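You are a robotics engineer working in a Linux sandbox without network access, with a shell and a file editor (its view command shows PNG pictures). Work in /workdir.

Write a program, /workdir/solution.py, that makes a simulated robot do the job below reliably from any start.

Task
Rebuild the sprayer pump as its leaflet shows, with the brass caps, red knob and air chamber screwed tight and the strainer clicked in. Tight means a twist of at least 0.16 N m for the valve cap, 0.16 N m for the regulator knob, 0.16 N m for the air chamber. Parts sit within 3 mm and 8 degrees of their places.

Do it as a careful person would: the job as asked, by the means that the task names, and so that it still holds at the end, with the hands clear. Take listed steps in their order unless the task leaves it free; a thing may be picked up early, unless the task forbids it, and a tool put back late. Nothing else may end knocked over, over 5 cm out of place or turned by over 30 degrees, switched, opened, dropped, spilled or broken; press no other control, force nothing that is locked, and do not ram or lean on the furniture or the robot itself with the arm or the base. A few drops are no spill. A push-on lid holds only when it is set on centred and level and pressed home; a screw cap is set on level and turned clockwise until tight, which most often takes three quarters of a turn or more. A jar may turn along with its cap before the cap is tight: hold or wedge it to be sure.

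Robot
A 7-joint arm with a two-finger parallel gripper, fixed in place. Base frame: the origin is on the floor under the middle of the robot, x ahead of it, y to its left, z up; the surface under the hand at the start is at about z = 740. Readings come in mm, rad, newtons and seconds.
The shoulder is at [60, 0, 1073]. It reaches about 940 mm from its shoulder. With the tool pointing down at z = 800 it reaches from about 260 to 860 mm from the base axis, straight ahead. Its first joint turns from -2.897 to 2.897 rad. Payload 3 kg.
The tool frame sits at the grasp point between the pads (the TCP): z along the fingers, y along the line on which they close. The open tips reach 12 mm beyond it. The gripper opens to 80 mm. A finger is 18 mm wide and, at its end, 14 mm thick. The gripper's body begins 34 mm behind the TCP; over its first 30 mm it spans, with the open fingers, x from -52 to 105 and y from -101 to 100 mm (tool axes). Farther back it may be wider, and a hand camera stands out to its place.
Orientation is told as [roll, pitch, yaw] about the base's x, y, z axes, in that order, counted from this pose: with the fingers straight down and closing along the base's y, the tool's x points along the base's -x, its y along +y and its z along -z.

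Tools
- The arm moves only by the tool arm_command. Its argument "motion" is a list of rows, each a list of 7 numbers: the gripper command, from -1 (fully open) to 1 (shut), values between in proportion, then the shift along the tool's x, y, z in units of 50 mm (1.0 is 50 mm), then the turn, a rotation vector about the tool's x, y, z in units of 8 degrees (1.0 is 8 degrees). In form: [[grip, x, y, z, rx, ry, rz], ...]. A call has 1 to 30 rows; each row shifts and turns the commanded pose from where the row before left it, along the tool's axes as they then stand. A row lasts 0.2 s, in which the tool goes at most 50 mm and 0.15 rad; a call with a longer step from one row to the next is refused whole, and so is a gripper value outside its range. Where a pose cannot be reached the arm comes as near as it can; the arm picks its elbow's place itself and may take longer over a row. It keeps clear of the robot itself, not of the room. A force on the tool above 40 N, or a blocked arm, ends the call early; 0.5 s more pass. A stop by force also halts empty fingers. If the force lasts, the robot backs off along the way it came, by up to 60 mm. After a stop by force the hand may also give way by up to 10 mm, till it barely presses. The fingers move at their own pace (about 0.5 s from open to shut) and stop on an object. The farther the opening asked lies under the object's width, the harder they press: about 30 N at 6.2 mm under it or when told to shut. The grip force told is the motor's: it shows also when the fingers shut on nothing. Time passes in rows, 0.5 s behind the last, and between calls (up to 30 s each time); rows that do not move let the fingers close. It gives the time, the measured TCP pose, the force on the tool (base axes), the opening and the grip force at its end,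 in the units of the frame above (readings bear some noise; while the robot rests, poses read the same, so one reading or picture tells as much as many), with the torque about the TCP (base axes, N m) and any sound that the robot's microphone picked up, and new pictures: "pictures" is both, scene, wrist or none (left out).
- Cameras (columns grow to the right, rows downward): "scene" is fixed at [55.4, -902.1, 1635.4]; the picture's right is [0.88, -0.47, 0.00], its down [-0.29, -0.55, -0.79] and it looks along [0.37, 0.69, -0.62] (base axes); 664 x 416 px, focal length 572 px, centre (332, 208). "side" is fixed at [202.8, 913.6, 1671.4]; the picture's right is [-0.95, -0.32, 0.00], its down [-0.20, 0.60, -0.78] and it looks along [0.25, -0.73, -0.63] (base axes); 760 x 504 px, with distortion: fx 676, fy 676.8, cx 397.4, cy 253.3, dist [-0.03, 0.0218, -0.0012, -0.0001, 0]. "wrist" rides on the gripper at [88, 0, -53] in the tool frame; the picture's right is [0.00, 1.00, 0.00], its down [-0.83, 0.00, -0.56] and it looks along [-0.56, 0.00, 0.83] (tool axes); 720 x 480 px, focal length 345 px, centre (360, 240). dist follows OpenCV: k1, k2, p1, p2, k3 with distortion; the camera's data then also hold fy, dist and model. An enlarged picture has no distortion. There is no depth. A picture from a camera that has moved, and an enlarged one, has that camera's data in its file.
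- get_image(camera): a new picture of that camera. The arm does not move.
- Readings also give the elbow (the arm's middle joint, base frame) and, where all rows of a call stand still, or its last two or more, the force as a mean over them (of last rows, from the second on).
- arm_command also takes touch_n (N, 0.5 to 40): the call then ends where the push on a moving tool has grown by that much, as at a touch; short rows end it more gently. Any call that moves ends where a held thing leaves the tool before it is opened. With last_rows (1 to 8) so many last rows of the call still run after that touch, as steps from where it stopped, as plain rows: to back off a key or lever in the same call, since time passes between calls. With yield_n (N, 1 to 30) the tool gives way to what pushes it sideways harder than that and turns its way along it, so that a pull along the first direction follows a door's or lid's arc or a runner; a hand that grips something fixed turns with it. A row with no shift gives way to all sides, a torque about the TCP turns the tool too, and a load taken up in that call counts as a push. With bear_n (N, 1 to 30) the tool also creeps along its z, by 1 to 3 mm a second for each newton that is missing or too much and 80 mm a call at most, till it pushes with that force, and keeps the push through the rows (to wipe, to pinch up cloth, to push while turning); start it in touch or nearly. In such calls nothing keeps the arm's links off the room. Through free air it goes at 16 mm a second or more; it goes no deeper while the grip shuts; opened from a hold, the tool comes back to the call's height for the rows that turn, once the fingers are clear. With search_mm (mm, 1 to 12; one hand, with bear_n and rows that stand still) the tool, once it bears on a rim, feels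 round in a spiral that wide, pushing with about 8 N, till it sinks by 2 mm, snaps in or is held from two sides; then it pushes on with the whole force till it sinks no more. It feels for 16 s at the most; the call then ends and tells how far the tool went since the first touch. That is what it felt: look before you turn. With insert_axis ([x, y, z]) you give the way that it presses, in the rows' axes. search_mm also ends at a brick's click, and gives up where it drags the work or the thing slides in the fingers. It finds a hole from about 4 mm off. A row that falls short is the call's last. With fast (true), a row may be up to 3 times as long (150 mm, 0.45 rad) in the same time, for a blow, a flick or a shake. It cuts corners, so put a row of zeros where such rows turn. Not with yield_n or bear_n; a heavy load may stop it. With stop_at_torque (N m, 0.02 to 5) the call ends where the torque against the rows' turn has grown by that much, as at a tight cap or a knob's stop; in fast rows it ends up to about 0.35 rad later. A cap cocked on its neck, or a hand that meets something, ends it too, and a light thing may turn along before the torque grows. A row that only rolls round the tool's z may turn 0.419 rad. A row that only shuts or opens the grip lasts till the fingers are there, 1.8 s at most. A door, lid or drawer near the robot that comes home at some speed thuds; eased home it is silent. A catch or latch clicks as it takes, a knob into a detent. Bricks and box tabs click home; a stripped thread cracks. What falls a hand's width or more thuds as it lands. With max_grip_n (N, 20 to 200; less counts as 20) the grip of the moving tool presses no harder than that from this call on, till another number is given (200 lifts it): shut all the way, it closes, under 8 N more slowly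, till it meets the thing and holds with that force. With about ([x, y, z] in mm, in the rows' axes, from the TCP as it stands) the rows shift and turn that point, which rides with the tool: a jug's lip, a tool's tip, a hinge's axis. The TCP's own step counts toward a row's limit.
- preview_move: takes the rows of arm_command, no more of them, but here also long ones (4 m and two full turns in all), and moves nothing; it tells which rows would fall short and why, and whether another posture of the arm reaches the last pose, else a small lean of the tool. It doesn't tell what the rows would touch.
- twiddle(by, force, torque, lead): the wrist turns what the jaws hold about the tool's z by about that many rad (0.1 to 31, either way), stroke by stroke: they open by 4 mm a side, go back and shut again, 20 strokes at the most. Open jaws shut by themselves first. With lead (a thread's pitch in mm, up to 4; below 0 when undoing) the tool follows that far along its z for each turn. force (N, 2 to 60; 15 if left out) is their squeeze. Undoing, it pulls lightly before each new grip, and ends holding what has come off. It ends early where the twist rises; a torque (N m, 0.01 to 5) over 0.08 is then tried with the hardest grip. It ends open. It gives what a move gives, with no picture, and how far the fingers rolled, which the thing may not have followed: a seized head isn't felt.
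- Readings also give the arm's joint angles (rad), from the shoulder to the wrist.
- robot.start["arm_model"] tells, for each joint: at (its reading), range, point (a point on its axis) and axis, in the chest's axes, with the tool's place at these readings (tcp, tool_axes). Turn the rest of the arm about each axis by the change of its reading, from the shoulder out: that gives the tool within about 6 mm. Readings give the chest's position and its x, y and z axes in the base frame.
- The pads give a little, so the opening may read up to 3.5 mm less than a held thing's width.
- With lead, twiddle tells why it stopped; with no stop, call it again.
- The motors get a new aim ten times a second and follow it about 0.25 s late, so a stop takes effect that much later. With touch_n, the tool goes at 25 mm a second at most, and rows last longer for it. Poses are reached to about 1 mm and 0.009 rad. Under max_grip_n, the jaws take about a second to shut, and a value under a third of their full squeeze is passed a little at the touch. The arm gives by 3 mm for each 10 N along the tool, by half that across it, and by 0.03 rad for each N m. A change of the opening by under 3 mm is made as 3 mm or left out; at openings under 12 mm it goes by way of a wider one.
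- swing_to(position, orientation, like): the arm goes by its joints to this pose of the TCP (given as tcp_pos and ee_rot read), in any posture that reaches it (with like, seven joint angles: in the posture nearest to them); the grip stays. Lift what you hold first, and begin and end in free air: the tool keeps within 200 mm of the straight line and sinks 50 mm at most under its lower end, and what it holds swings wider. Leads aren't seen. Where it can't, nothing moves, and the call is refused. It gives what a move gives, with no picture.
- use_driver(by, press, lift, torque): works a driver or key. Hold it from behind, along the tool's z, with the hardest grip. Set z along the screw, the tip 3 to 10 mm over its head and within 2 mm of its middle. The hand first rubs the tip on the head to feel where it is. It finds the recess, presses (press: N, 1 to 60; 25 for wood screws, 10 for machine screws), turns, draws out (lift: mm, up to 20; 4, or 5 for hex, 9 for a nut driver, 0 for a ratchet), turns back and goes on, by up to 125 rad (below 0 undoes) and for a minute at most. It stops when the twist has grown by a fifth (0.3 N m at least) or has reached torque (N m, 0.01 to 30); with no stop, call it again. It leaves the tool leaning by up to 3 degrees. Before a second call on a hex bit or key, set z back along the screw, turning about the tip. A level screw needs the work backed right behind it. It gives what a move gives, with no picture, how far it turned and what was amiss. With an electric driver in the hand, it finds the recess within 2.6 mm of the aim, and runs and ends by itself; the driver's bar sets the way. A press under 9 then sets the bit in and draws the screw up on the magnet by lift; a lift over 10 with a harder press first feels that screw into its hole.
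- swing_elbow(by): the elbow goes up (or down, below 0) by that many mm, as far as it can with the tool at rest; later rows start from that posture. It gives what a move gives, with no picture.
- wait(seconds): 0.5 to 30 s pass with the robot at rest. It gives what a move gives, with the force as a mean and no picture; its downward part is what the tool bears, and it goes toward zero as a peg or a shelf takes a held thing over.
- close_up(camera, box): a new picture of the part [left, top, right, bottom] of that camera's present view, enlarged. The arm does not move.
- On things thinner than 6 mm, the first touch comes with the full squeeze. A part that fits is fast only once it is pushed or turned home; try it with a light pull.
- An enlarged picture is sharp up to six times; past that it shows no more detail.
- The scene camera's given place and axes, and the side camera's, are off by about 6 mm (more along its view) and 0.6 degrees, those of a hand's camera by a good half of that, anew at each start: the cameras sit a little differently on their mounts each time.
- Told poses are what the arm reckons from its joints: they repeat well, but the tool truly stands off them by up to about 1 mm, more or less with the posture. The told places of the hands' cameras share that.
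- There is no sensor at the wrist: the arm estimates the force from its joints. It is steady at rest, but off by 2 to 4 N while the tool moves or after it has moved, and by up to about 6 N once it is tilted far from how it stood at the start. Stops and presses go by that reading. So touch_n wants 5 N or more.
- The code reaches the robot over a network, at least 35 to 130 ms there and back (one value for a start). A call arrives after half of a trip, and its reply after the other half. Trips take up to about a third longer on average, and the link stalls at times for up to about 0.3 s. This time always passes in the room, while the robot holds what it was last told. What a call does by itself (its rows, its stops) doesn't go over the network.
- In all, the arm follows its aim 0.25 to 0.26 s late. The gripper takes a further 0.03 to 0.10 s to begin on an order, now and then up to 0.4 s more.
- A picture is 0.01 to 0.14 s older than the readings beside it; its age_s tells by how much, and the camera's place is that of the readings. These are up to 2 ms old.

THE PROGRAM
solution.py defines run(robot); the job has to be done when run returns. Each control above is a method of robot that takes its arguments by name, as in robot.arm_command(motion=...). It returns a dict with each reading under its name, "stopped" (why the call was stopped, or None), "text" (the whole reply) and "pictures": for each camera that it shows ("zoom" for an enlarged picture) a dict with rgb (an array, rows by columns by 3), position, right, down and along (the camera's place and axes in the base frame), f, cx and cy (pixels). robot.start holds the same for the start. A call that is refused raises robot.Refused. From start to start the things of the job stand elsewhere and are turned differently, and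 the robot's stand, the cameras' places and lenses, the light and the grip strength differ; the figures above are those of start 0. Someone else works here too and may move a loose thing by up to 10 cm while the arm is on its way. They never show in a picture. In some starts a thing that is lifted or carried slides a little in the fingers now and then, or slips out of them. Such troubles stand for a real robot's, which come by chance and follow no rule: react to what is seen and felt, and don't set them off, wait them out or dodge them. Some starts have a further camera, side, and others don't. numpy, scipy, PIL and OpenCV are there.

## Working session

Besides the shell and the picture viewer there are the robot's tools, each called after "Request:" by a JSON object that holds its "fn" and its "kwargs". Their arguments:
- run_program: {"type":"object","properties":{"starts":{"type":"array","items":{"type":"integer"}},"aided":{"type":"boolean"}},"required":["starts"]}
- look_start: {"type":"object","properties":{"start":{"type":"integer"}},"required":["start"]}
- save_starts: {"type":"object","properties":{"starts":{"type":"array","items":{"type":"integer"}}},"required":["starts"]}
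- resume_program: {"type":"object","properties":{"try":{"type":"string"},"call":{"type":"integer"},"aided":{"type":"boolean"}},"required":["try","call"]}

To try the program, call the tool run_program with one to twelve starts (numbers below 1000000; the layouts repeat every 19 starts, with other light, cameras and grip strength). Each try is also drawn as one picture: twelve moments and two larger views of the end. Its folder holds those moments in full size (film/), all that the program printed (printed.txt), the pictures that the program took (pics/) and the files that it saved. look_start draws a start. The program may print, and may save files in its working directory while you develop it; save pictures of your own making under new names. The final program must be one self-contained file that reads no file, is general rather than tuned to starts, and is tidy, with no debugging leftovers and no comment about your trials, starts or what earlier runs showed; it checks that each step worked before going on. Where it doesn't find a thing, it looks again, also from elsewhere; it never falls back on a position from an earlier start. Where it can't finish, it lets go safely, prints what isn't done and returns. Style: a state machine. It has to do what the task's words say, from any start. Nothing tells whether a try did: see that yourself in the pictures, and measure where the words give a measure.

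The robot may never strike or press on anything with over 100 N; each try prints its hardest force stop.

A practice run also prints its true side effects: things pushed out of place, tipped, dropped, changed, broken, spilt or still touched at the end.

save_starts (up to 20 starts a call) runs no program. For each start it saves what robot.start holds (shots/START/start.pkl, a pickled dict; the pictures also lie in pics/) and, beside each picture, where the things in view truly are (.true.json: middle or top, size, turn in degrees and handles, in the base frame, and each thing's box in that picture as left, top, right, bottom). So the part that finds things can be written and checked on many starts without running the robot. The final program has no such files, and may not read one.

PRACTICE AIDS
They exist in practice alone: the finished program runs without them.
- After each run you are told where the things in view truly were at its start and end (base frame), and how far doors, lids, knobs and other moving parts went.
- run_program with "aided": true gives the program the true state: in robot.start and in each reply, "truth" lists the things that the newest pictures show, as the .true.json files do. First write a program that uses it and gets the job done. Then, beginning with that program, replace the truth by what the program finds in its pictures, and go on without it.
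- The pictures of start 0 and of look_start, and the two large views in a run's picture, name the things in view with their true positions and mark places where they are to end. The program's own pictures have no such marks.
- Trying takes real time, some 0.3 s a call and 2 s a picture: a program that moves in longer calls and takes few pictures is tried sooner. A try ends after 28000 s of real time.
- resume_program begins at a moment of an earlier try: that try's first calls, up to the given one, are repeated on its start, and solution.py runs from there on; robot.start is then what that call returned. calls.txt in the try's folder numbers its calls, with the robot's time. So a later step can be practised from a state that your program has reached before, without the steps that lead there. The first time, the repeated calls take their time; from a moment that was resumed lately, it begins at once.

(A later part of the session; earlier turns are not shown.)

```bash
cd /workdir && cat src/10_core.py src/20_arm.py
```

```text
"""Rebuilds the sprayer pump from its loose parts, in the order of its leaflet.

Lengths are in mm, angles in rad. The tool is always held with its closing axis level, so that
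its orientation is a yaw about the vertical and a pitch about that axis (above 0: camera side up).
"""
from dataclasses import dataclass, field, replace
from enum import Enum, auto
from functools import cached_property, lru_cache
from itertools import islice, product

import cv2
import numpy as np
from scipy.ndimage import gaussian_filter1d, map_coordinates
from scipy.optimize import least_squares
from scipy.spatial.transform import Rotation

# ------------------------------------------------------------------------------------ geometry

UP = np.array([0.0, 0.0, 1.0])
TABLE_Z = 740.0
SHOULDER_X = 60.0
YAW_MIDDLE = 0.78                       # the middle of the last joint's range, counted from the arm's bearing
CAMERA_AT = np.array([88.0, 0.0, -53.0])
CAMERA_AXES = np.array([[0.0, -0.827, -0.562], [1.0, 0.0, 0.0], [0.0, -0.562, 0.827]])
TIP = 12.0                              # how far the fingertips reach beyond the TCP


def unit(v):
    return v / np.linalg.norm(v, axis=-1, keepdims=True)


def wrap(angle):
    return (angle + np.pi) % (2 * np.pi) - np.pi


def level(angle):
    """The level unit vector of a bearing."""
    return np.array([np.cos(angle), np.sin(angle), 0.0])


def turn_z(angle):
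    c, s = np.cos(angle), np.sin(angle)
    return np.array([[c, -s, 0.0], [s, c, 0.0], [0.0, 0.0, 1.0]])


def tool_axes(yaw, pitch=0.0):
    c, s = np.cos(pitch), np.sin(pitch)
    return turn_z(yaw) @ np.array([[-c, 0.0, -s], [0.0, 1.0, 0.0], [s, 0.0, -c]])


def bearing(point):
    return np.arctan2(point[1], point[0] - SHOULDER_X)


def at_height(point, z):
    return np.array([point[0], point[1], z], float)


def apart(a, b):
    """The level distance of two points."""
    return float(np.hypot(a[0] - b[0], a[1] - b[1]))


def circle(count):
    angles = np.arange(count) * 2 * np.pi / count
    return np.column_stack([np.cos(angles), np.sin(angles), np.zeros(count)])


def corners(low, high):
    return np.array([(x, y, z) for x in (low[0], high[0]) for y in (low[1], high[1]) for z in (low[2], high[2])], float)


def lattice(low, high, spacing):
    """Points all over the surface of a box."""
    ticks = [np.linspace(a, b, int(np.ceil((b - a) / spacing)) + 1) for a, b in zip(low, high)]
    points = np.stack(np.meshgrid(*ticks), axis=-1).reshape(-1, 3)
    return points[np.any((points == low) | (points == high), axis=1)]


def make_pose(pos, yaw, pitch=0.0):
    return np.array([*pos, yaw, pitch], float)


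def raised(pose, by):
    return pose + (0.0, 0.0, by, 0.0, 0.0)


def camera_pose(eye, yaw, pitch):
    """The pose that puts the hand camera at eye."""
    return make_pose(eye - tool_axes(yaw, pitch) @ CAMERA_AT, yaw, pitch)


class Trouble(Exception):
    """A step did not go as planned."""


# ------------------------------------------------------------------------------------- the arm

# Balls that fill the forearm: the share of the way from wrist to elbow, and how far they stand out to its left.
FOREARM = ((0.0, -12.0), (0.0, 35.0), (0.0, 75.0), (0.15, 0.0), (0.15, 65.0), (0.3, 50.0), (0.45, 20.0), (0.6, 0.0), (0.8, 0.0))
BOWL = np.vstack([circle(int(26 * np.cos(angle))) * np.cos(angle) - UP * np.sin(angle) for angle in np.arange(0.0, 1.5, 0.24)])


class Kinematics:
    """Works out postures from the arm's model, with the elbow up."""

    def __init__(self, start):
        model, chest = start["arm_model"], np.array(start["chest position"], float)
        axes = np.array(start["chest axes"], float)
        self.at, self.limits = np.array(model["at"]), np.array(model["range"]) + (0.06, -0.06)
        self.limits[2:5] = (-1.0, 1.0), (0.62, self.limits[3, 1]), (-1.4, 1.4)  # elbow up and bent, wrist not flipped
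        self.points, self.axes = chest + np.array(model["point"]) @ axes, np.array(model["axis"]) @ axes
        self.tcp, self.tool = chest + np.array(model["tcp"]) @ axes, (np.array(model["tool_axes"]) @ axes).T

    def forward(self, joints):
        """The joints' points and axes, the TCP and the tool's axes."""
        turns = Rotation.from_rotvec(self.axes * (joints - self.at)[:, None]).as_matrix()
        turn, shift, points, axes = np.eye(3), np.zeros(3), [], []
        for point, axis, own in zip(self.points, self.axes, turns):
            points.append(turn @ point + shift)
            axes.append(turn @ axis)
            turn = turn @ own
            shift = points[-1] - turn @ point
        return np.array(points), np.array(axes), turn @ self.tcp + shift, turn @ self.tool

    def too_far(self, pose):
        """A quick test for poses that the stretched arm cannot reach."""
        along = tool_axes(*pose[3:])[:, 2]
        span = pose[:3] - 207.0 * along - self.points[0]
        return np.hypot(span @ along, np.linalg.norm(np.cross(span, along)) - 88.0) > 716.5

    def solve(self, pose, joints=None):
        """The joint angles for a pose, starting from given ones; None if it is out of reach."""
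        if joints is None:
            level_tool = make_pose(pose[:3] - 0.25 * apart(pose, self.points[0]) * level(bearing(pose)) + UP * 60.0, pose[3])
            joints = np.array([bearing(pose), 0.3, 0.0, 2.0, 0.0, 0.85, bearing(pose) - pose[3]])
            for share in (0.0, 0.5):
                joints = self.approach(level_tool + share * (pose - level_tool), joints, 5)[0]
        joints, reached = self.approach(pose, joints, 30)
        return joints if reached else None

    def approach(self, pose, joints, rounds):
        goal = tool_axes(*pose[3:])
        for _ in range(rounds):
            points, axes, tcp, tool = self.forward(joints)
            miss = np.r_[(pose[:3] - tcp) / 300.0, Rotation.from_matrix(goal @ tool.T).as_rotvec()]
            if np.linalg.norm(miss) < 0.002:
                return joints, True
            ease = np.where(np.min(abs(joints[:, None] - self.limits), axis=1) < 1e-6, 0.2, 1.0) * (1, 1, 0.3, 1, 1, 1, 1)
            slopes = np.hstack([np.cross(axes, tcp - points) / 300.0, axes]).T * ease
            step = slopes.T @ np.linalg.solve(slopes @ slopes.T + 1e-4 * np.eye(6), miss) * ease
            joints = np.clip(joints + step / max(1.0, abs(step).max() / 0.35), *self.limits.T)
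        return joints, False

    def links(self, joints):
        """Points on the underside of the forearm and the wrist."""
        points, axes, _, _ = self.forward(joints)
        elbow, wrist, head = points[3], points[5], points[6] - axes[6] * ((points[6] - points[5]) @ axes[6])
        middles = [(wrist + (elbow - wrist) * share + axes[5] * aside, 60.0) for share, aside in FOREARM]
        middles += [(head + axes[6] * along, 52.0) for along in (-15.0, 30.0, 70.0)]
        return np.vstack([middle + radius * BOWL for middle, radius in middles])


class Arm:
    """Absolute moves on top of the robot's relative rows.

    aim is the commanded pose, width the commanded opening and span the width of a firmly held part.
    """

    def __init__(self, robot):
        self.robot, self.heard = robot, ""
        self.read(robot.start)
        self.take_stock()
        self.width, self.span = self.opening, None

    def read(self, reply):
        self.reply = reply
        self.pos = np.array(reply["tcp_pos"], float)
        self.axes = Rotation.from_euler("xyz", reply["ee_rot"]).as_matrix() @ tool_axes(0.0)
        self.joints = np.array(reply["joint angles"], float)
        self.opening = reply["opening"]
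        self.force = np.array(reply.get("mean force", reply["wrist_force"]), float)
        self.heard += str(reply.get("heard", ""))
        return reply

    def take_stock(self):
        """Takes the measured pose for the commanded one, after a call that ended who knows where."""
        near = bearing(self.pos) - self.joints[6]
        yaw = near + wrap(np.arctan2(-self.axes[0, 1], self.axes[1, 1]) - near)
        self.aim = make_pose(self.pos, yaw, np.arctan2(self.axes[2, 0], -self.axes[2, 2]))

    def anchor(self, joints=None):
        """Sets the robot's commanded pose to the one counted here, in a given posture. Only in free air."""
        joints = self.joints if joints is None else joints
        self.read(self.robot.swing_to(position=self.aim[:3].tolist(), like=joints.tolist(),
                                      orientation=[0.0, float(self.aim[4]), float(wrap(self.aim[3]))]))

    def row(self, shift=(0.0, 0.0, 0.0), turn=(0.0, 0.0, 0.0)):
        grip = np.clip(1.0 - self.width / 40.0, -1.0, 1.0)
        return [float(v) for v in (grip, *np.divide(shift, 50.0), *np.divide(turn, np.radians(8.0)))]

    def rows_through(self, poses, step):
        rows, last = [], self.aim
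        for pose in poses:
            change = pose - last
            count = int(np.ceil(max(np.linalg.norm(change[:3]) / step, np.hypot(*change[3:]) / 0.14, 1e-6)))
            for i in range(count):
                a, b = last + change * i / count, last + change * (i + 1) / count
                axes = tool_axes(*a[3:])
                turn = Rotation.from_matrix(axes.T @ tool_axes(*b[3:])).as_rotvec()
                rows.append(self.row(axes.T @ (b - a)[:3], turn))
            last = pose
        return rows

    def send(self, rows, **options):
        """Runs rows; gives the reason why they were cut short, if they were."""
        for i in range(0, len(rows), 30):
            stopped = self.read(self.robot.arm_command(motion=rows[i:i + 30], **options))["stopped"]
            if self.span is not None and not self.holding():
                raise Trouble("the part has slipped out of the fingers")
            if "out of reach" in self.reply["text"]:
                raise Trouble("the arm fell short of its goal")
            if stopped:
                return stopped
        return None

    def follow(self, *poses, step=45.0, rest=0):
        """Goes through free air by way of poses, then rests for some rows."""
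        stopped = self.send(self.rows_through(poses, step) + [self.row()] * rest)
        self.aim = poses[-1].copy()
        if stopped:
            raise Trouble(stopped)

    def rise(self, by, step=10.0, rest=0):
        self.follow(raised(self.aim, by), step=step, rest=rest)

    def lower(self, z, touch, step):
        """Goes straight down till the TCP is at a height; tells whether a touch of so many newtons came first."""
        goal = raised(self.aim, z - self.pos[2])
        touched = self.send(self.rows_through([goal], step), touch_n=touch) is not None
        self.aim = raised(goal, self.pos[2] - goal[2]) if touched else goal
        return touched

    def push(self, by, rest):
        """Presses on downward by some millimetres, unless a jolt cuts that short."""
        goal = raised(self.aim, -by)
        jolted = self.send(self.rows_through([goal], by + 1.0) + [self.row()] * rest)
        self.aim = raised(goal, self.pos[2] - goal[2]) if jolted else goal

    def land(self, z, touch=9.0):
        """Goes slowly down to a height, or onto what lies in the way; gives the height reached."""
        self.push(1.5 if self.lower(z, touch, 1.5) else 0.0, rest=1)
        return self.pos[2]

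    def ease_off(self):
        """Stops pressing down."""
        if self.aim[2] < self.pos[2] - 0.5:
            self.rise(self.pos[2] - self.aim[2], step=3.0)

    def settle(self, pos, within=0.3):
        """Nudges the tool, against the joints' friction, till it stands at pos."""
        for _ in range(4):
            miss = pos - self.pos
            if np.linalg.norm(miss * (1.0, 1.0, 0.5)) < within:
                break
            self.follow(self.aim + (*miss * 0.8, 0.0, 0.0), rest=1)

    def feel_for_hole(self, push, radius):
        """Bears down and feels round for the way in."""
        self.send([self.row()] * 3, bear_n=push, search_mm=radius)
        self.take_stock()

    def twiddle(self, **how):
        """Turns what stands between the fingers; gives the reason why it stopped, if it did."""
        stopped = self.read(self.robot.twiddle(**how))["stopped"]
        self.take_stock()
        self.width = self.opening
        return stopped

    def roll_to(self, angle):
        """Turns the hand about its own axis till the last joint stands at an angle."""
        turn = angle - self.joints[6]
        count = int(abs(turn) / 0.3) + 1
        stopped = self.send([self.row(turn=(0.0, 0.0, turn / count))] * count + [self.row()])
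        self.take_stock()
        if stopped:
            raise Trouble(stopped)

    def feel_twist(self, least):
        """Grips hard and turns clockwise by small steps; tells whether the thing bears that twist."""
        self.width = 0.0
        self.send([self.row()] * 3)
        idle, twist = self.reply["ft_torque"][2], 0.0
        for _ in range(6):
            stopped = self.send([self.row(turn=(0.0, 0.0, 0.01)), self.row(), self.row()])
            twist = self.reply["ft_torque"][2] - idle
            if stopped or twist >= least:
                break
        self.take_stock()
        self.twist = twist
        return twist >= least

    def open(self, width):
        self.width, self.span = min(width, 80.0), None
        self.send([self.row()])

    def close(self, span):
        """Shuts the fingers firmly on a thing of that width; tells whether they hold such a thing."""
        self.width = span - 7.0
        self.send([self.row()] * 2)
        self.span = span if span - 4.0 < self.opening < span + 2.0 else None
        return self.span is not None

    def holding(self):
        return self.span is not None and self.opening > self.span - 4.0
```

```bash
cd /workdir && cat src/70_job.py
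```

```text
# ------------------------------------------------------------------------------------- the job

VALVES = ("valve 1", "valve 2", "valve 3")
STEPS = ([(kind, port) for kind in (SEAT, BALL) for port in (*VALVES, "regulator")]
         + [(kind, port) for kind in (CAGE, CAP) for port in VALVES]
         + [(PLUNGER, "regulator"), (SPRING, "regulator"), (KNOB, "regulator"), (STRAINER, "inlet"),
            (RING, "chamber"), (CHAMBER, "chamber")])
# The height of each kind's foot over the table once it is fitted.
HOME = {SEAT: 22.2, BALL: 28.3, CAGE: 31.2, CAP: 35.0, PLUNGER: 43.8, SPRING: 54.3, KNOB: 42.0, STRAINER: 26.1,
        RING: 35.3, CHAMBER: 39.0}
# The height of the foot at which the hand stops, for the kinds that are then turned or pressed home.
SET_ON = {CAP: 40.0, KNOB: 48.0, CHAMBER: 44.3, STRAINER: 27.3}
SCREWED = (CAP, KNOB, CHAMBER)
DROPPED = (SEAT, BALL, CAGE, RING)      # these are let go with the fingertips on the port's rim
# What a sunken part shows once it is home: circles that have or lack a colour.
# Each is (colour, least likeness, height, radius, whether it has the colour).
MARKS = {SEAT: (("blue", 0.0, 9.0, 8.5, True), ("blue", 0.3, 9.0, 13.5, False), ("blue", 0.7, 4.5, 2.0, False)),
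         BALL: (("blue", 0.0, 2.9, 6.7, False),),
         RING: (("black", -0.95, 3.0, 17.5, True), ("black", 0.0, 11.7, 13.0, False))}
SEATED = 2.0            # a held part that stays higher than this over its place has met something
LEAD = 2.0              # the pitch of the threads
STROKE = (-1.5, 1.0)    # the last joint's angles between which the hand turns a part, well clear of its ends
STROKES = 14            # far more than any of the threads takes
TWIST = 0.3             # N m; what the threads are tightened to
LEAST_TWIST = 0.2       # N m; what they must then be felt to bear
PATIENCE = 12           # setbacks in one step before the job is given up
# Camera places (pump's frame), yaws and pitches.
PORT_VIEWS = (((-70.0, 0.0, 200.0), 0.0, 0.0), ((20.0, -75.0, 240.0), 1.5, 0.5), ((-10.0, 0.0, 290.0), 0.0, 0.3),
              ((20.0, 75.0, 240.0), -1.5, 0.5))
TABLE_VIEWS = ([((-5.0, y, 330.0), 0.0, 0.0) for y in (300.0, 20.0, -270.0)]
               + [((-200.0, y, 380.0), 0.0, 0.38) for y in (-270.0, 20.0, 300.0)])
FURTHER_VIEWS = ([((x, y, 260.0), 1.57, 0.45) for x, y in ((-120.0, 330.0), (60.0, 330.0), (60.0, 130.0), (-120.0, 130.0))]
                 + [((x, y, 260.0), 1.57, 0.45) for x, y in ((-120.0, -90.0), (60.0, -90.0), (60.0, -330.0), (-120.0, -330.0))]
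                 + [((-280.0, y, 300.0), 0.0, 0.45) for y in (-400.0, -130.0, 150.0)])


class State(Enum):
    FIND_PUMP = auto()      # locates the pump and calibrates the hand camera on its ports
    SURVEY = auto()         # looks the table over for the loose parts
    CHOOSE = auto()         # picks out the part to take next
    EXAMINE = auto()        # measures it from close by
    PICK = auto()           # takes it
    PUT_DOWN = auto()       # stands it up, or puts it where it is easier to get at
    INSERT = auto()         # brings it to its port
    SCREW = auto()          # turns it tight
    PRESS = auto()          # pushes it till it clicks
    CHECK = auto()          # makes sure that it is home
    NUDGE = auto()          # helps a seat or the ring down if it has stuck on the way
    TAKE_OFF = auto()       # takes any other part off again if it is not home
    RECOVER = auto()        # gets the hand clear after a setback
    LEAVE = auto()          # lets go and goes up
    END = auto()


class Job:
    """The state machine: each state is a method that gives the next state."""

    def __init__(self, robot):
        self.robot, self.arm, self.kinematics = robot, Arm(robot), Kinematics(robot.start)
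        self.mount, self.cast = np.zeros(6), View(robot.start["pictures"]["wrist"]).colour_cast()
        self.bench = self.planner = None
        self.calibrated = self.surveyed = False
        self.todo, self.setbacks = list(STEPS), 0
        self.part = self.grasp = None       # the part in question and how it is taken
        self.out_of_turn = False            # whether it is only moved, before its own step is due
        self.doubted = None                 # where it stood when it last seemed to have been moved
        self.held = None                    # the same part in the tool's frame, while it is in the hand
        self.at_port = False                # whether it may have been left at its port
        self.fast = False                   # whether it has been felt to be tight, or heard to click
        self.lost_at = None                 # where to look first for a part that has gone

    def run(self):
        state = State.FIND_PUMP
        while state is not State.END:
            try:
                state = getattr(self, state.name.lower())()
            except (Trouble, self.robot.Refused) as trouble:
                print(f"{state.name.lower()}: {trouble}")
                self.arm.take_stock()
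                self.setbacks += 1
                state = State.END if state is State.LEAVE else State.RECOVER
            if self.setbacks > PATIENCE and state not in (State.LEAVE, State.END):
                state = State.LEAVE
        for kind, port in self.todo:
            print(f"not done: the {kind.name} at the {port} port")

    # ---- looking and moving

    def picture(self):
        return View(self.robot.get_image(camera="wrist")["pictures"]["wrist"], self.mount, self.cast)

    def zoom(self, points, margin=0.0):
        """An enlarged picture of some points and what lies within a margin round them."""
        eye = self.arm.pos + self.arm.axes @ (CAMERA_AT + CAMERA_AXES @ self.mount[:3])
        seen = (points - eye) @ self.arm.axes @ CAMERA_AXES
        wide = self.robot.start["pictures"]["wrist"]
        pixels = (wide["cx"], wide["cy"]) + wide["f"] * seen[:, :2] / seen[:, 2:]
        pad, size = wide["f"] * margin / seen[:, 2].mean(), np.array(np.shape(wide["rgb"])[1::-1])
        low = np.clip(pixels.min(axis=0) - pad, 0, size - 40)
        high = np.clip(pixels.max(axis=0) + pad, low + 40, size)
        reply = self.robot.close_up(camera="wrist", box=[int(v) for v in (*low, *high)])
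        return View(reply["pictures"]["zoom"], self.mount, self.cast)

    def sight_of(self, part, margin):
        return self.bench.sight(self.zoom(part.points(), margin), self.arm.opening)

    def travel(self, goal, opening=None, rest=2):
        """Goes to a pose over everything in the way."""
        arm = self.arm
        widest = max(arm.opening, opening or 0.0)
        poses = self.planner.route(arm.aim, goal, widest, self.held)
        if poses is None:
            self.withdraw()
            poses = self.planner.route(arm.aim, goal, widest, self.held)
        if poses is None:
            raise Trouble("there is no free way")
        step = 45.0 if self.held is None else 30.0
        if poses[0][2] > arm.aim[2] + 1.0:
            arm.follow(poses[0], step=20.0)
        arm.width = arm.width if opening is None else opening
        if poses[-1][2] > goal[2] + 1.0:
            arm.follow(*poses, step=step, rest=1)
            arm.follow(goal, step=15.0, rest=rest)
        else:
            arm.follow(*poses, goal, step=step, rest=rest)

    def withdraw(self):
        """Goes up and swings the arm into an easy posture."""
        arm = self.arm
        arm.rise(max(TABLE_Z + 210.0 - arm.aim[2], 1.0), step=20.0)
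        arm.aim = make_pose(level(bearing(arm.pos)) * 500.0 + UP * (TABLE_Z + 260.0), bearing(arm.pos))
        arm.anchor(self.kinematics.solve(arm.aim))

    def look_at(self, spot, height, yaw=None):
        """Takes the camera over a spot, and there lets the arm regain its usual posture.

        After a setback it stands off to one side or another, since a glare may have spoilt the last look.
        """
        arm = self.arm
        yaw = bearing(spot) + np.clip(arm.aim[3] - bearing(spot), -1.6, 3.2) if yaw is None else yaw
        off = level(2.4 * self.setbacks / 0.5) * 25.0 * (self.setbacks > 1.0)
        self.travel(self.planner.look_pose(spot, yaw, 60.0, height, off), 60.0)
        posture = self.kinematics.solve(arm.aim)
        if posture is not None and abs(posture - arm.joints).max() > 0.35:
            arm.anchor(posture)

    def hover(self, eye, yaw, pitch):
        """Takes the camera to a place high over the table, drawn in as far as the reach demands."""
        pump = self.bench.pump
        pose = camera_pose(pump.place(eye), pump.heading + yaw, pitch)
        for _ in range(20):
            if self.kinematics.solve(pose + (*level(bearing(pose)) * 15.0, 0.0, 0.0)) is not None:
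                break
            pose[:3] -= 10.0 * level(bearing(pose))
        self.travel(pose, 80.0)

    def carried(self):
        """The held part, in the base frame."""
        return in_room(self.held, self.arm.pos, self.arm.axes)

    def release(self, width):
        """Lets the held part go and rises clear of it."""
        arm, top = self.arm, self.carried().points()[:, 2].max()
        arm.open(width)
        self.held = None
        arm.rise(max(top + TIP + 8.0 - arm.pos[2], 8.0))

    def fitted_part(self, step=None):
        """The part of a step, by default of the present one, where it is to end."""
        kind, port = step or self.todo[0]
        return Part.resting(kind, self.bench.pump.rim(port), UP, self.bench.pump.origin[2] + HOME[kind])

    def over_port(self, height, yaw, opening):
        """Brings the empty fingertips to a height over the rim of the present step's port."""
        rim = self.bench.pump.rim(self.todo[0][1])
        self.travel(make_pose(rim + UP * (height + TIP), yaw_at(rim, yaw)), opening)
        return rim

    # ---- finding things

    def find_pump(self):
        arm = self.arm
        arm.rise(max(TABLE_Z + 200.0 - arm.aim[2], 1.0), step=30.0)
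        arm.anchor()
        views = [View(self.robot.start["pictures"][camera]) for camera in ("wrist", "scene")]
        if self.setbacks:
            side = (0.0, 0.5, -0.5)[self.setbacks % 3]
            arm.follow(make_pose(at_height(level(side) * 520.0, 1120.0), side), rest=2)
            views = [self.picture(), View(self.robot.get_image(camera="scene")["pictures"]["scene"])]
        _, pump = max(map(spot_pump, views), key=lambda found: found[0])
        if pump is None:
            raise Trouble("the pump is not in sight")
        self.bench = Bench(pump)
        self.planner, views = Planner(self.kinematics, self.bench), []
        for eye, yaw, pitch in PORT_VIEWS:
            self.hover(eye, yaw, pitch)
            views.append(self.zoom(pump.place(corners((-65.0, -105.0, 20.0), (65.0, 105.0, 55.0)))))
        pump, mount, agree = calibrate(views, pump)
        if agree < 0.7:
            raise Trouble("the pump's ports are not where they seemed")
        self.bench.pump, self.mount, self.calibrated, self.setbacks = pump, mount, True, 0
        return State.SURVEY

    def survey(self):
        """Looks where a part was lost, then over the table, then from other sides, till no part is missing."""
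        bench, places = self.bench, TABLE_VIEWS + FURTHER_VIEWS
        if not self.surveyed:
            views = []
            for place in TABLE_VIEWS:
                self.hover(*place)
                views.append(self.picture())
            bench.leaflet = Leaflet.find([Sight(view, 80.0) for view in views[:3]], bench.pump)
            for view in views:
                bench.update(bench.sight(view, 80.0))
            self.surveyed, places = True, FURTHER_VIEWS
        if self.lost_at is not None:
            spot, self.lost_at = at_height(self.lost_at, bench.pump.origin[2]), None
            bench.upset.add(self.part.kind)
            self.look_at(spot, 280.0)
            bench.update(bench.sight(self.picture(), 60.0))
        for place in places:
            if not bench.missing():
                break
            self.hover(*place)
            bench.update(bench.sight(self.picture(), 80.0))
        return State.CHOOSE

    def choose(self):
        """Takes on the easiest part of the kind that is due, or else one that has to be moved first."""
        if not self.todo:
            return State.LEAVE
        planner, (kind, _) = self.planner, self.todo[0]
        stock = self.bench.stock(kind)
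        if not stock:
            self.bench.refuted, self.at_port = [], True     # it may have fallen into its place
            self.setbacks += 1
            raise Trouble(f"no {kind.name} is in sight")

        def options(parts, shift_only):
            self.out_of_turn = shift_only
            return [(grasp, part) for part in parts if (grasp := planner.grasp(part, shift_only=shift_only))]

        found = (options(self.walled_in_later(), True) or options(stock, False)
                 or options([blocker for part in stock for blocker in planner.blockers(part)], True))
        if found:
            self.grasp, self.part = max(found, key=lambda o: (o[0].purpose is Purpose.FIT, o[0].merit + o[1].trust))
        else:
            print(f"no {kind.name} seems within reach")
            self.grasp, self.part, self.out_of_turn, planner.thorough = None, stock[0], False, True
            self.setbacks += 1
        return State.EXAMINE

    def walled_in_later(self):
        """The parts of the last steps that the arm could not get at over the tall knob and strainer."""
        if self.setbacks > 3 or (KNOB, "regulator") not in self.todo[1:]:
            return []
        later = Planner(self.kinematics, replace(self.bench, loose=[], fitted=[self.fitted_part(step) for step in STEPS[:-1]]))
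        return [part for kind in (STRAINER, CHAMBER) for part in self.bench.stock(kind) if later.grasp(part) is None]

    def examine(self):
        """Looks at the chosen part and its neighbours from close by, and plans the grasp anew."""
        bench, guess, yaw = self.bench, self.part, self.grasp and self.grasp.pose[3]
        self.look_at(guess.centre, 180.0, yaw)
        bench.update(bench.sight(self.picture(), self.arm.opening))
        sight = self.sight_of(guess, 22.0)
        found = [part for part in find_parts(sight, bench) if part.match > 0.4 and overlap(part, guess)]
        bench.swap([part for part in bench.loose if overlap(part, guess)])
        if not found:
            print(f"the {guess.kind.name} is not where it was")
            bench.refuted.append(guess)
            self.lost_at = guess.centre if guess.kind in bench.missing() else None
            self.setbacks += 0.5
            return State.SURVEY
        part = self.part = replace(found[0], trust=found[0].match * 1.5)
        if part.lying and part.kind in LIES_FROM and part.axis @ guess.axis < -0.5:
            part.axis = -part.axis      # from above, the ends of such a part look alike
        elif part.upright and part.kind in (CAP, KNOB) and hollow_share(part, sight.view) > 0.5:
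            part.axis = -UP
        self.note("exam", sight)
        bench.swap([], [part])
        if self.part.kind is not guess.kind:
            self.setbacks += 0.5
            return State.SURVEY
        self.grasp = self.planner.grasp(self.part, yaw, self.out_of_turn)
        return State.PICK if self.grasp else State.CHOOSE

    # ---- handling a part

    def pick(self):
        part = self.part
        self.come_over()
        sight = self.sight_of(part, 12.0)
        self.bench.hide_foreground(sight, part)
        self.note("pre", sight)
        if has_moved(part, sight) and (self.doubted is None or apart(self.doubted, part.centre) > 1.5):
            print(f"the {part.kind.name} seems to have been moved")
            self.doubted = part.centre
            self.setbacks += 0.5
            return State.EXAMINE
        self.straddle()
        self.lift()
        return State.INSERT if self.grasp.purpose is Purpose.FIT else State.PUT_DOWN

    def come_over(self):
        """Brings the open fingers just over the part."""
        grasp = self.grasp
        clear = self.bench.terrain(4.0).shortfall(placed(hand_points(grasp.opening), grasp.pose))
        above = max(clear, self.part.points()[:, 2].max() - grasp.pose[2] + TIP + 6.0)
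        self.travel(raised(grasp.pose, above), grasp.opening)

    def straddle(self):
        """Lowers them round it. For the flat ring they go on till they touch what it lies on."""
        arm = self.arm
        if arm.lower(self.grasp.pose[2] + 2.0, 9.0, 5.0):
            raise Trouble("the fingers have met something")
        arm.rise(-2.0, rest=1)
        arm.settle(self.grasp.pose[:3], 0.4)
        if self.part.kind is RING:
            arm.land(self.part.bottom + lowest_tip(arm.aim[4]) - 1.5, 6.0)
            arm.ease_off()

    def lift(self):
        arm, part = self.arm, self.part
        if not arm.close(self.grasp.span):
            raise Trouble(f"the fingers hold no {part.kind.name}")
        self.held = in_hand(part, arm.pos, arm.axes)
        if abs(self.held.centre[1]) < RING_WALL / 2:
            self.held.centre[1] = 0.0           # the fingers have centred it
        self.bench.swap([part])
        arm.rise(12.0, step=6.0)

    def put_down(self):
        arm = self.arm
        pose = self.planner.put_down(self.held, self.grasp.purpose, arm.aim)
        self.travel(raised(pose, 10.0))
        self.note("down")
        arm.lower(pose[2] - 0.5, 6.0, 1.5)
        part = self.planner.come_to_rest(self.carried(), self.grasp.purpose)
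        self.release(self.grasp.opening + 2.0)
        self.bench.swap([], [part])
        self.setbacks += 0.5
        return State.CHOOSE

    def insert(self):
        arm, bench, (kind, port) = self.arm, self.bench, self.todo[0]
        rim, reach = bench.pump.rim(port), self.held.at(0.0)[2]
        entry = max([rim[2]] + [part.at(part.kind.height)[2] for part in bench.fitted if apart(part.centre, rim) < 10.0])
        foot = bench.pump.origin[2] + SET_ON.get(kind, HOME[kind])
        if kind in DROPPED:
            foot = max(foot, rim[2] + TIP - reach)
        opening = 16.0 if kind is RING else max(self.grasp.span + 6.0, 2.0 * NECK_RADIUS + 5.0 if kind in DROPPED else 0.0)
        pose = self.planner.stance(self.held, at_height(rim, foot), opening, arm.aim[3])
        self.travel(raised(pose, entry - foot + 13.0), rest=1)
        self.note("over")
        if kind in (SEAT, RING):
            pose[:3] -= self.shift_in_hand()
        pose, arm.heard, self.at_port = self.spoil(pose), "", True
        if not arm.lower(pose[2] + entry - foot + 2.0, 9.0, 4.0):
            arm.follow(make_pose(at_height(pose, arm.aim[2]), pose[3]), rest=1)
            arm.settle(raised(pose, entry - foot + 1.5)[:3], 0.25)
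        high = arm.land(pose[2] - 2.0) - pose[2]
        self.note(f"in high {high:.1f}")
        if high > SEATED and kind is not RING:
            arm.feel_for_hole(8.0, 5.0)
            high = arm.land(pose[2] - 2.0) - pose[2]
            self.note(f"felt high {high:.1f} off {(arm.pos - pose[:3])[:2].round(1)}")
            if high > SEATED:
                raise Trouble(f"the {kind.name} does not go in")
        if kind is STRAINER:
            return State.PRESS
        arm.ease_off()
        if kind in SCREWED:
            return State.SCREW
        self.release(opening)
        return State.CHECK

    def shift_in_hand(self):
        """By how much the ring has shifted in the fingers. A seat that has shifted would jam, so it is taken anew."""
        part = self.carried()
        seen, agree = fit_outline(part, [self.sight_of(part, 8.0)], np.eye(3)[:2], spread=2.5)
        shift = seen.centre - part.centre
        self.note(f"shift {(shift @ self.arm.axes)[:2].round(1)} {agree:.2f}")
        if part.kind is RING:
            return shift * (agree > 0.35)
        if (agree < 0.6 or np.linalg.norm(shift) > 1.8) and self.setbacks < 3:
            raise Trouble("the seat has slid in the fingers")
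        return np.zeros(3)

    def screw(self):
        arm, part = self.arm, self.carried()
        self.held, arm.span, tight = None, None, False
        for _ in range(STROKES):
            stopped = arm.twiddle(by=float(max(STROKE[1] - arm.joints[6], 0.3)), force=20.0, torque=TWIST, lead=LEAD)
            if stopped:
                tight = arm.feel_twist(LEAST_TWIST)
                self.note(f"tight {tight}")
                arm.open(self.grasp.span + 8.0)
                if tight or "torque asked for" not in stopped:
                    break
            arm.roll_to(STROKE[0])
        arm.open(self.grasp.span + 8.0)
        arm.rise(part.at(part.kind.height)[2] + TIP + 10.0 - arm.pos[2])
        arm.aim[4] = 0.0
        arm.anchor()
        self.fast = tight
        return State.CHECK

    def press(self):
        arm, start = self.arm, self.arm.aim.copy()
        while "snap" not in arm.heard and arm.force[2] < 31.0 and arm.aim[2] > start[2] - 20.0:
            arm.push(1.5, rest=2)
        self.note(f"pressed {arm.heard}")
        arm.ease_off()
        self.fast = "snap" in arm.heard
        if not self.fast:
            raise Trouble("the strainer has not clicked")
        self.release(self.grasp.span + 6.0)
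        return State.CHECK

    def check(self):
        part = self.fitted_part()
        high = self.look_into_port(part) if part.kind in MARKS else self.feel_for_top(part)
        if abs(high) < 2.3 and (self.fast or part.kind not in (*SCREWED, STRAINER)):
            self.bench.fitted.append(part)
            self.todo.pop(0)
            self.setbacks, self.at_port, self.fast, self.planner.thorough = 0, False, False, False
            return State.CHOOSE
        self.setbacks += 1
        if high <= -2.3:
            print(f"the {part.kind.name} is not at its port")
            self.lost_at, self.at_port = part.centre, False
            return State.SURVEY
        print(f"the {part.kind.name} is not home")
        self.part = replace(part, centre=part.centre + UP * high)
        return State.NUDGE if part.kind in MARKS else State.TAKE_OFF

    def look_into_port(self, part):
        """By how much a sunken part seems too high: 0 if it is home, far below that if it is not there."""
        rim = self.bench.pump.rim(self.todo[0][1])
        slant = 0.47 if part.kind is RING else 10.0 / (rim[2] - self.bench.pump.origin[2] - BORE_FLOOR)
        for turn in (0.0, 1.2):
            yaw = yaw_at(rim, self.arm.aim[3] - np.copysign(turn, self.arm.aim[3] - bearing(rim)))
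            self.travel(camera_pose(rim + 185.0 * (UP - slant * level(yaw)), yaw, 0.0), 60.0)
            view = self.check_view = self.zoom(part.points(), 22.0)
            shares = mark_shares(part, rim, view)
            self.note(f"check {np.round(shares, 2)} {port_share(part, rim, view):.2f}")
            if min(shares) > 0.7:
                return 0.0
        return rim[2] - part.bottom if part.kind is not BALL and port_share(part, rim, view) > 0.08 else -np.inf

    def feel_for_top(self, part):
        """By how much the top of a part that stands out of its port is too high."""
        arm, top = self.arm, part.at(part.kind.height)
        rim = self.bench.pump.rim(self.todo[0][1])
        if apart(arm.pos, top) > 10.0 or abs(arm.aim[4]) > 0.1:
            self.over_port(top[2] - rim[2] + 25.0, bearing(top), arm.opening)
        arm.width = 0.0
        arm.follow(make_pose(at_height(top, arm.aim[2]), arm.aim[3]), rest=3)
        high = arm.land(top[2] + TIP - 5.0, 6.0) - TIP - top[2]
        self.note(f"touch {high:.1f}")
        arm.rise(15.0)
        arm.anchor()
        return high

    def nudge(self):
        """Centres the ring between the fingers, from two sides, or presses a seat in with them shut."""
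        arm, heading = self.arm, self.bench.pump.heading
        if self.part.kind is RING:
            for yaw in (heading - np.pi / 4, heading + np.pi / 4):
                rim = self.over_port(12.0, yaw, 54.0)
                arm.land(rim[2] + TIP - 7.0)
                arm.open(2.0 * RING.radius - 1.0)
                arm.open(50.0)
                arm.rise(20.0)
        else:
            rim = self.over_port(16.0, heading + 0.8 * (self.setbacks % 3.0 - 1.0), 0.0)
            arm.land(rim[2] + TIP - 1.0, 14.0)
            self.note("poked")
            arm.rise(rim[2] + TIP + 15.0 - arm.aim[2], step=5.0)
            arm.anchor()
        return State.CHECK

    def take_off(self):
        """Takes a part that is not home off its port again."""
        arm, part = self.arm, self.part
        self.bench.swap([], [part])
        self.grasp = self.planner.grasp(part)
        if self.grasp is None:
            return State.LEAVE
        self.grasp.purpose = Purpose.SHIFT
        self.come_over()
        self.straddle()
        if part.kind in SCREWED:
            for _ in range(2):
                if arm.twiddle(by=-31.0, force=30.0, lead=-LEAD):
                    break
            part.centre[2] += arm.pos[2] - self.grasp.pose[2]
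        self.lift()
        self.at_port = False
        arm.rise(25.0)
        arm.aim[4] = 0.0
        arm.anchor()
        return State.PUT_DOWN

    # ---- setbacks and the end

    def recover(self):
        arm = self.arm
        if not self.calibrated:
            return State.FIND_PUMP
        if self.held is not None and arm.holding():
            arm.rise(25.0)
            arm.anchor()
            self.at_port = False
            self.grasp.purpose = Purpose.SHIFT if self.grasp.purpose is Purpose.FIT else self.grasp.purpose
            return State.PUT_DOWN
        if self.held is not None:
            self.lost_at, self.held = arm.pos, None
            self.at_port = self.at_port or (not self.out_of_turn and apart(arm.pos, self.fitted_part().centre) < 45.0)
        arm.open(max(arm.opening + 6.0, 36.0 if self.at_port else 25.0))
        arm.rise(max(self.bench.pump.origin[2] + 130.0 - arm.pos[2], 10.0), step=15.0)
        arm.anchor(self.kinematics.solve(arm.aim))
        return State.CHECK if self.at_port else State.SURVEY

    def leave(self):
        arm = self.arm
        if arm.holding():
            arm.lower(TABLE_Z + TIP, 6.0, 3.0)
        arm.open(arm.opening + 12.0)
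        arm.rise(max(TABLE_Z + 200.0 - arm.pos[2], 10.0), step=20.0)
        return State.END

    def note(self, *what):
        pass

    def spoil(self, pose):
        return pose


def has_moved(part, sight):
    """Whether a sight shows that a part is no longer where it was measured."""
    if sight.shown_share(part) < 0.4:
        return False
    seen, agree = fit_resting(part, [sight])
    shifted = apart(seen.centre, part.centre) > 2.5 or seen.axis @ part.axis < 0.99
    return sight.colour_share(part) < 0.45 or (agree > 0.5 and shifted)


def hollow_share(part, view):
    """How much of the edge of its threaded hole a standing cap or knob shows on top: none, unless it is upside down."""
    light = np.log(cv2.GaussianBlur(view.rgb, (0, 0), 1.0).sum(axis=2) + 24.0)
    rings = [sample(light, view.project(part.rings([(part.kind.height, radius)], 36))) for radius in np.arange(12.0, 17.1, 0.25)]
    return float(np.mean(np.max(np.subtract(rings[4:], rings[:-4]), axis=0) > 0.07))


def mark_shares(part, rim, view):
    """For each mark of a part that is home, how much of it a view shows, of what the port's neck leaves to be seen."""
    like, shares = likeness(view), []
    for colour, least, height, radius, wanted in MARKS[part.kind]:
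        pixels = view.project(part.rings([(height, radius)], 48))
        crossing = np.linalg.norm(view.on_plane(pixels, rim[2]) - rim, axis=1)
        seen = crossing > min(NECK_RADIUS + 0.5, radius - 1.0) if part.kind is RING else crossing < BORE_RADIUS - 2.5
        shares.append(float(np.mean((sample(like[colour], pixels[seen]) > least) == wanted)))
    return shares


def port_share(part, rim, view):
    """The share of a port's mouth, or for the ring of its surroundings, that has a part's colour."""
    radii = np.arange(12.0, 22.0) if part.kind is RING else np.arange(1.0, 11.0)
    pixels = view.project(rim + np.vstack([circle(32) * radius for radius in radii]))
    return float(np.mean(sample(likeness(view)[part.kind.pieces[0][0]], pixels) > 0.5))


def run(robot):
    Job(robot).run()
```

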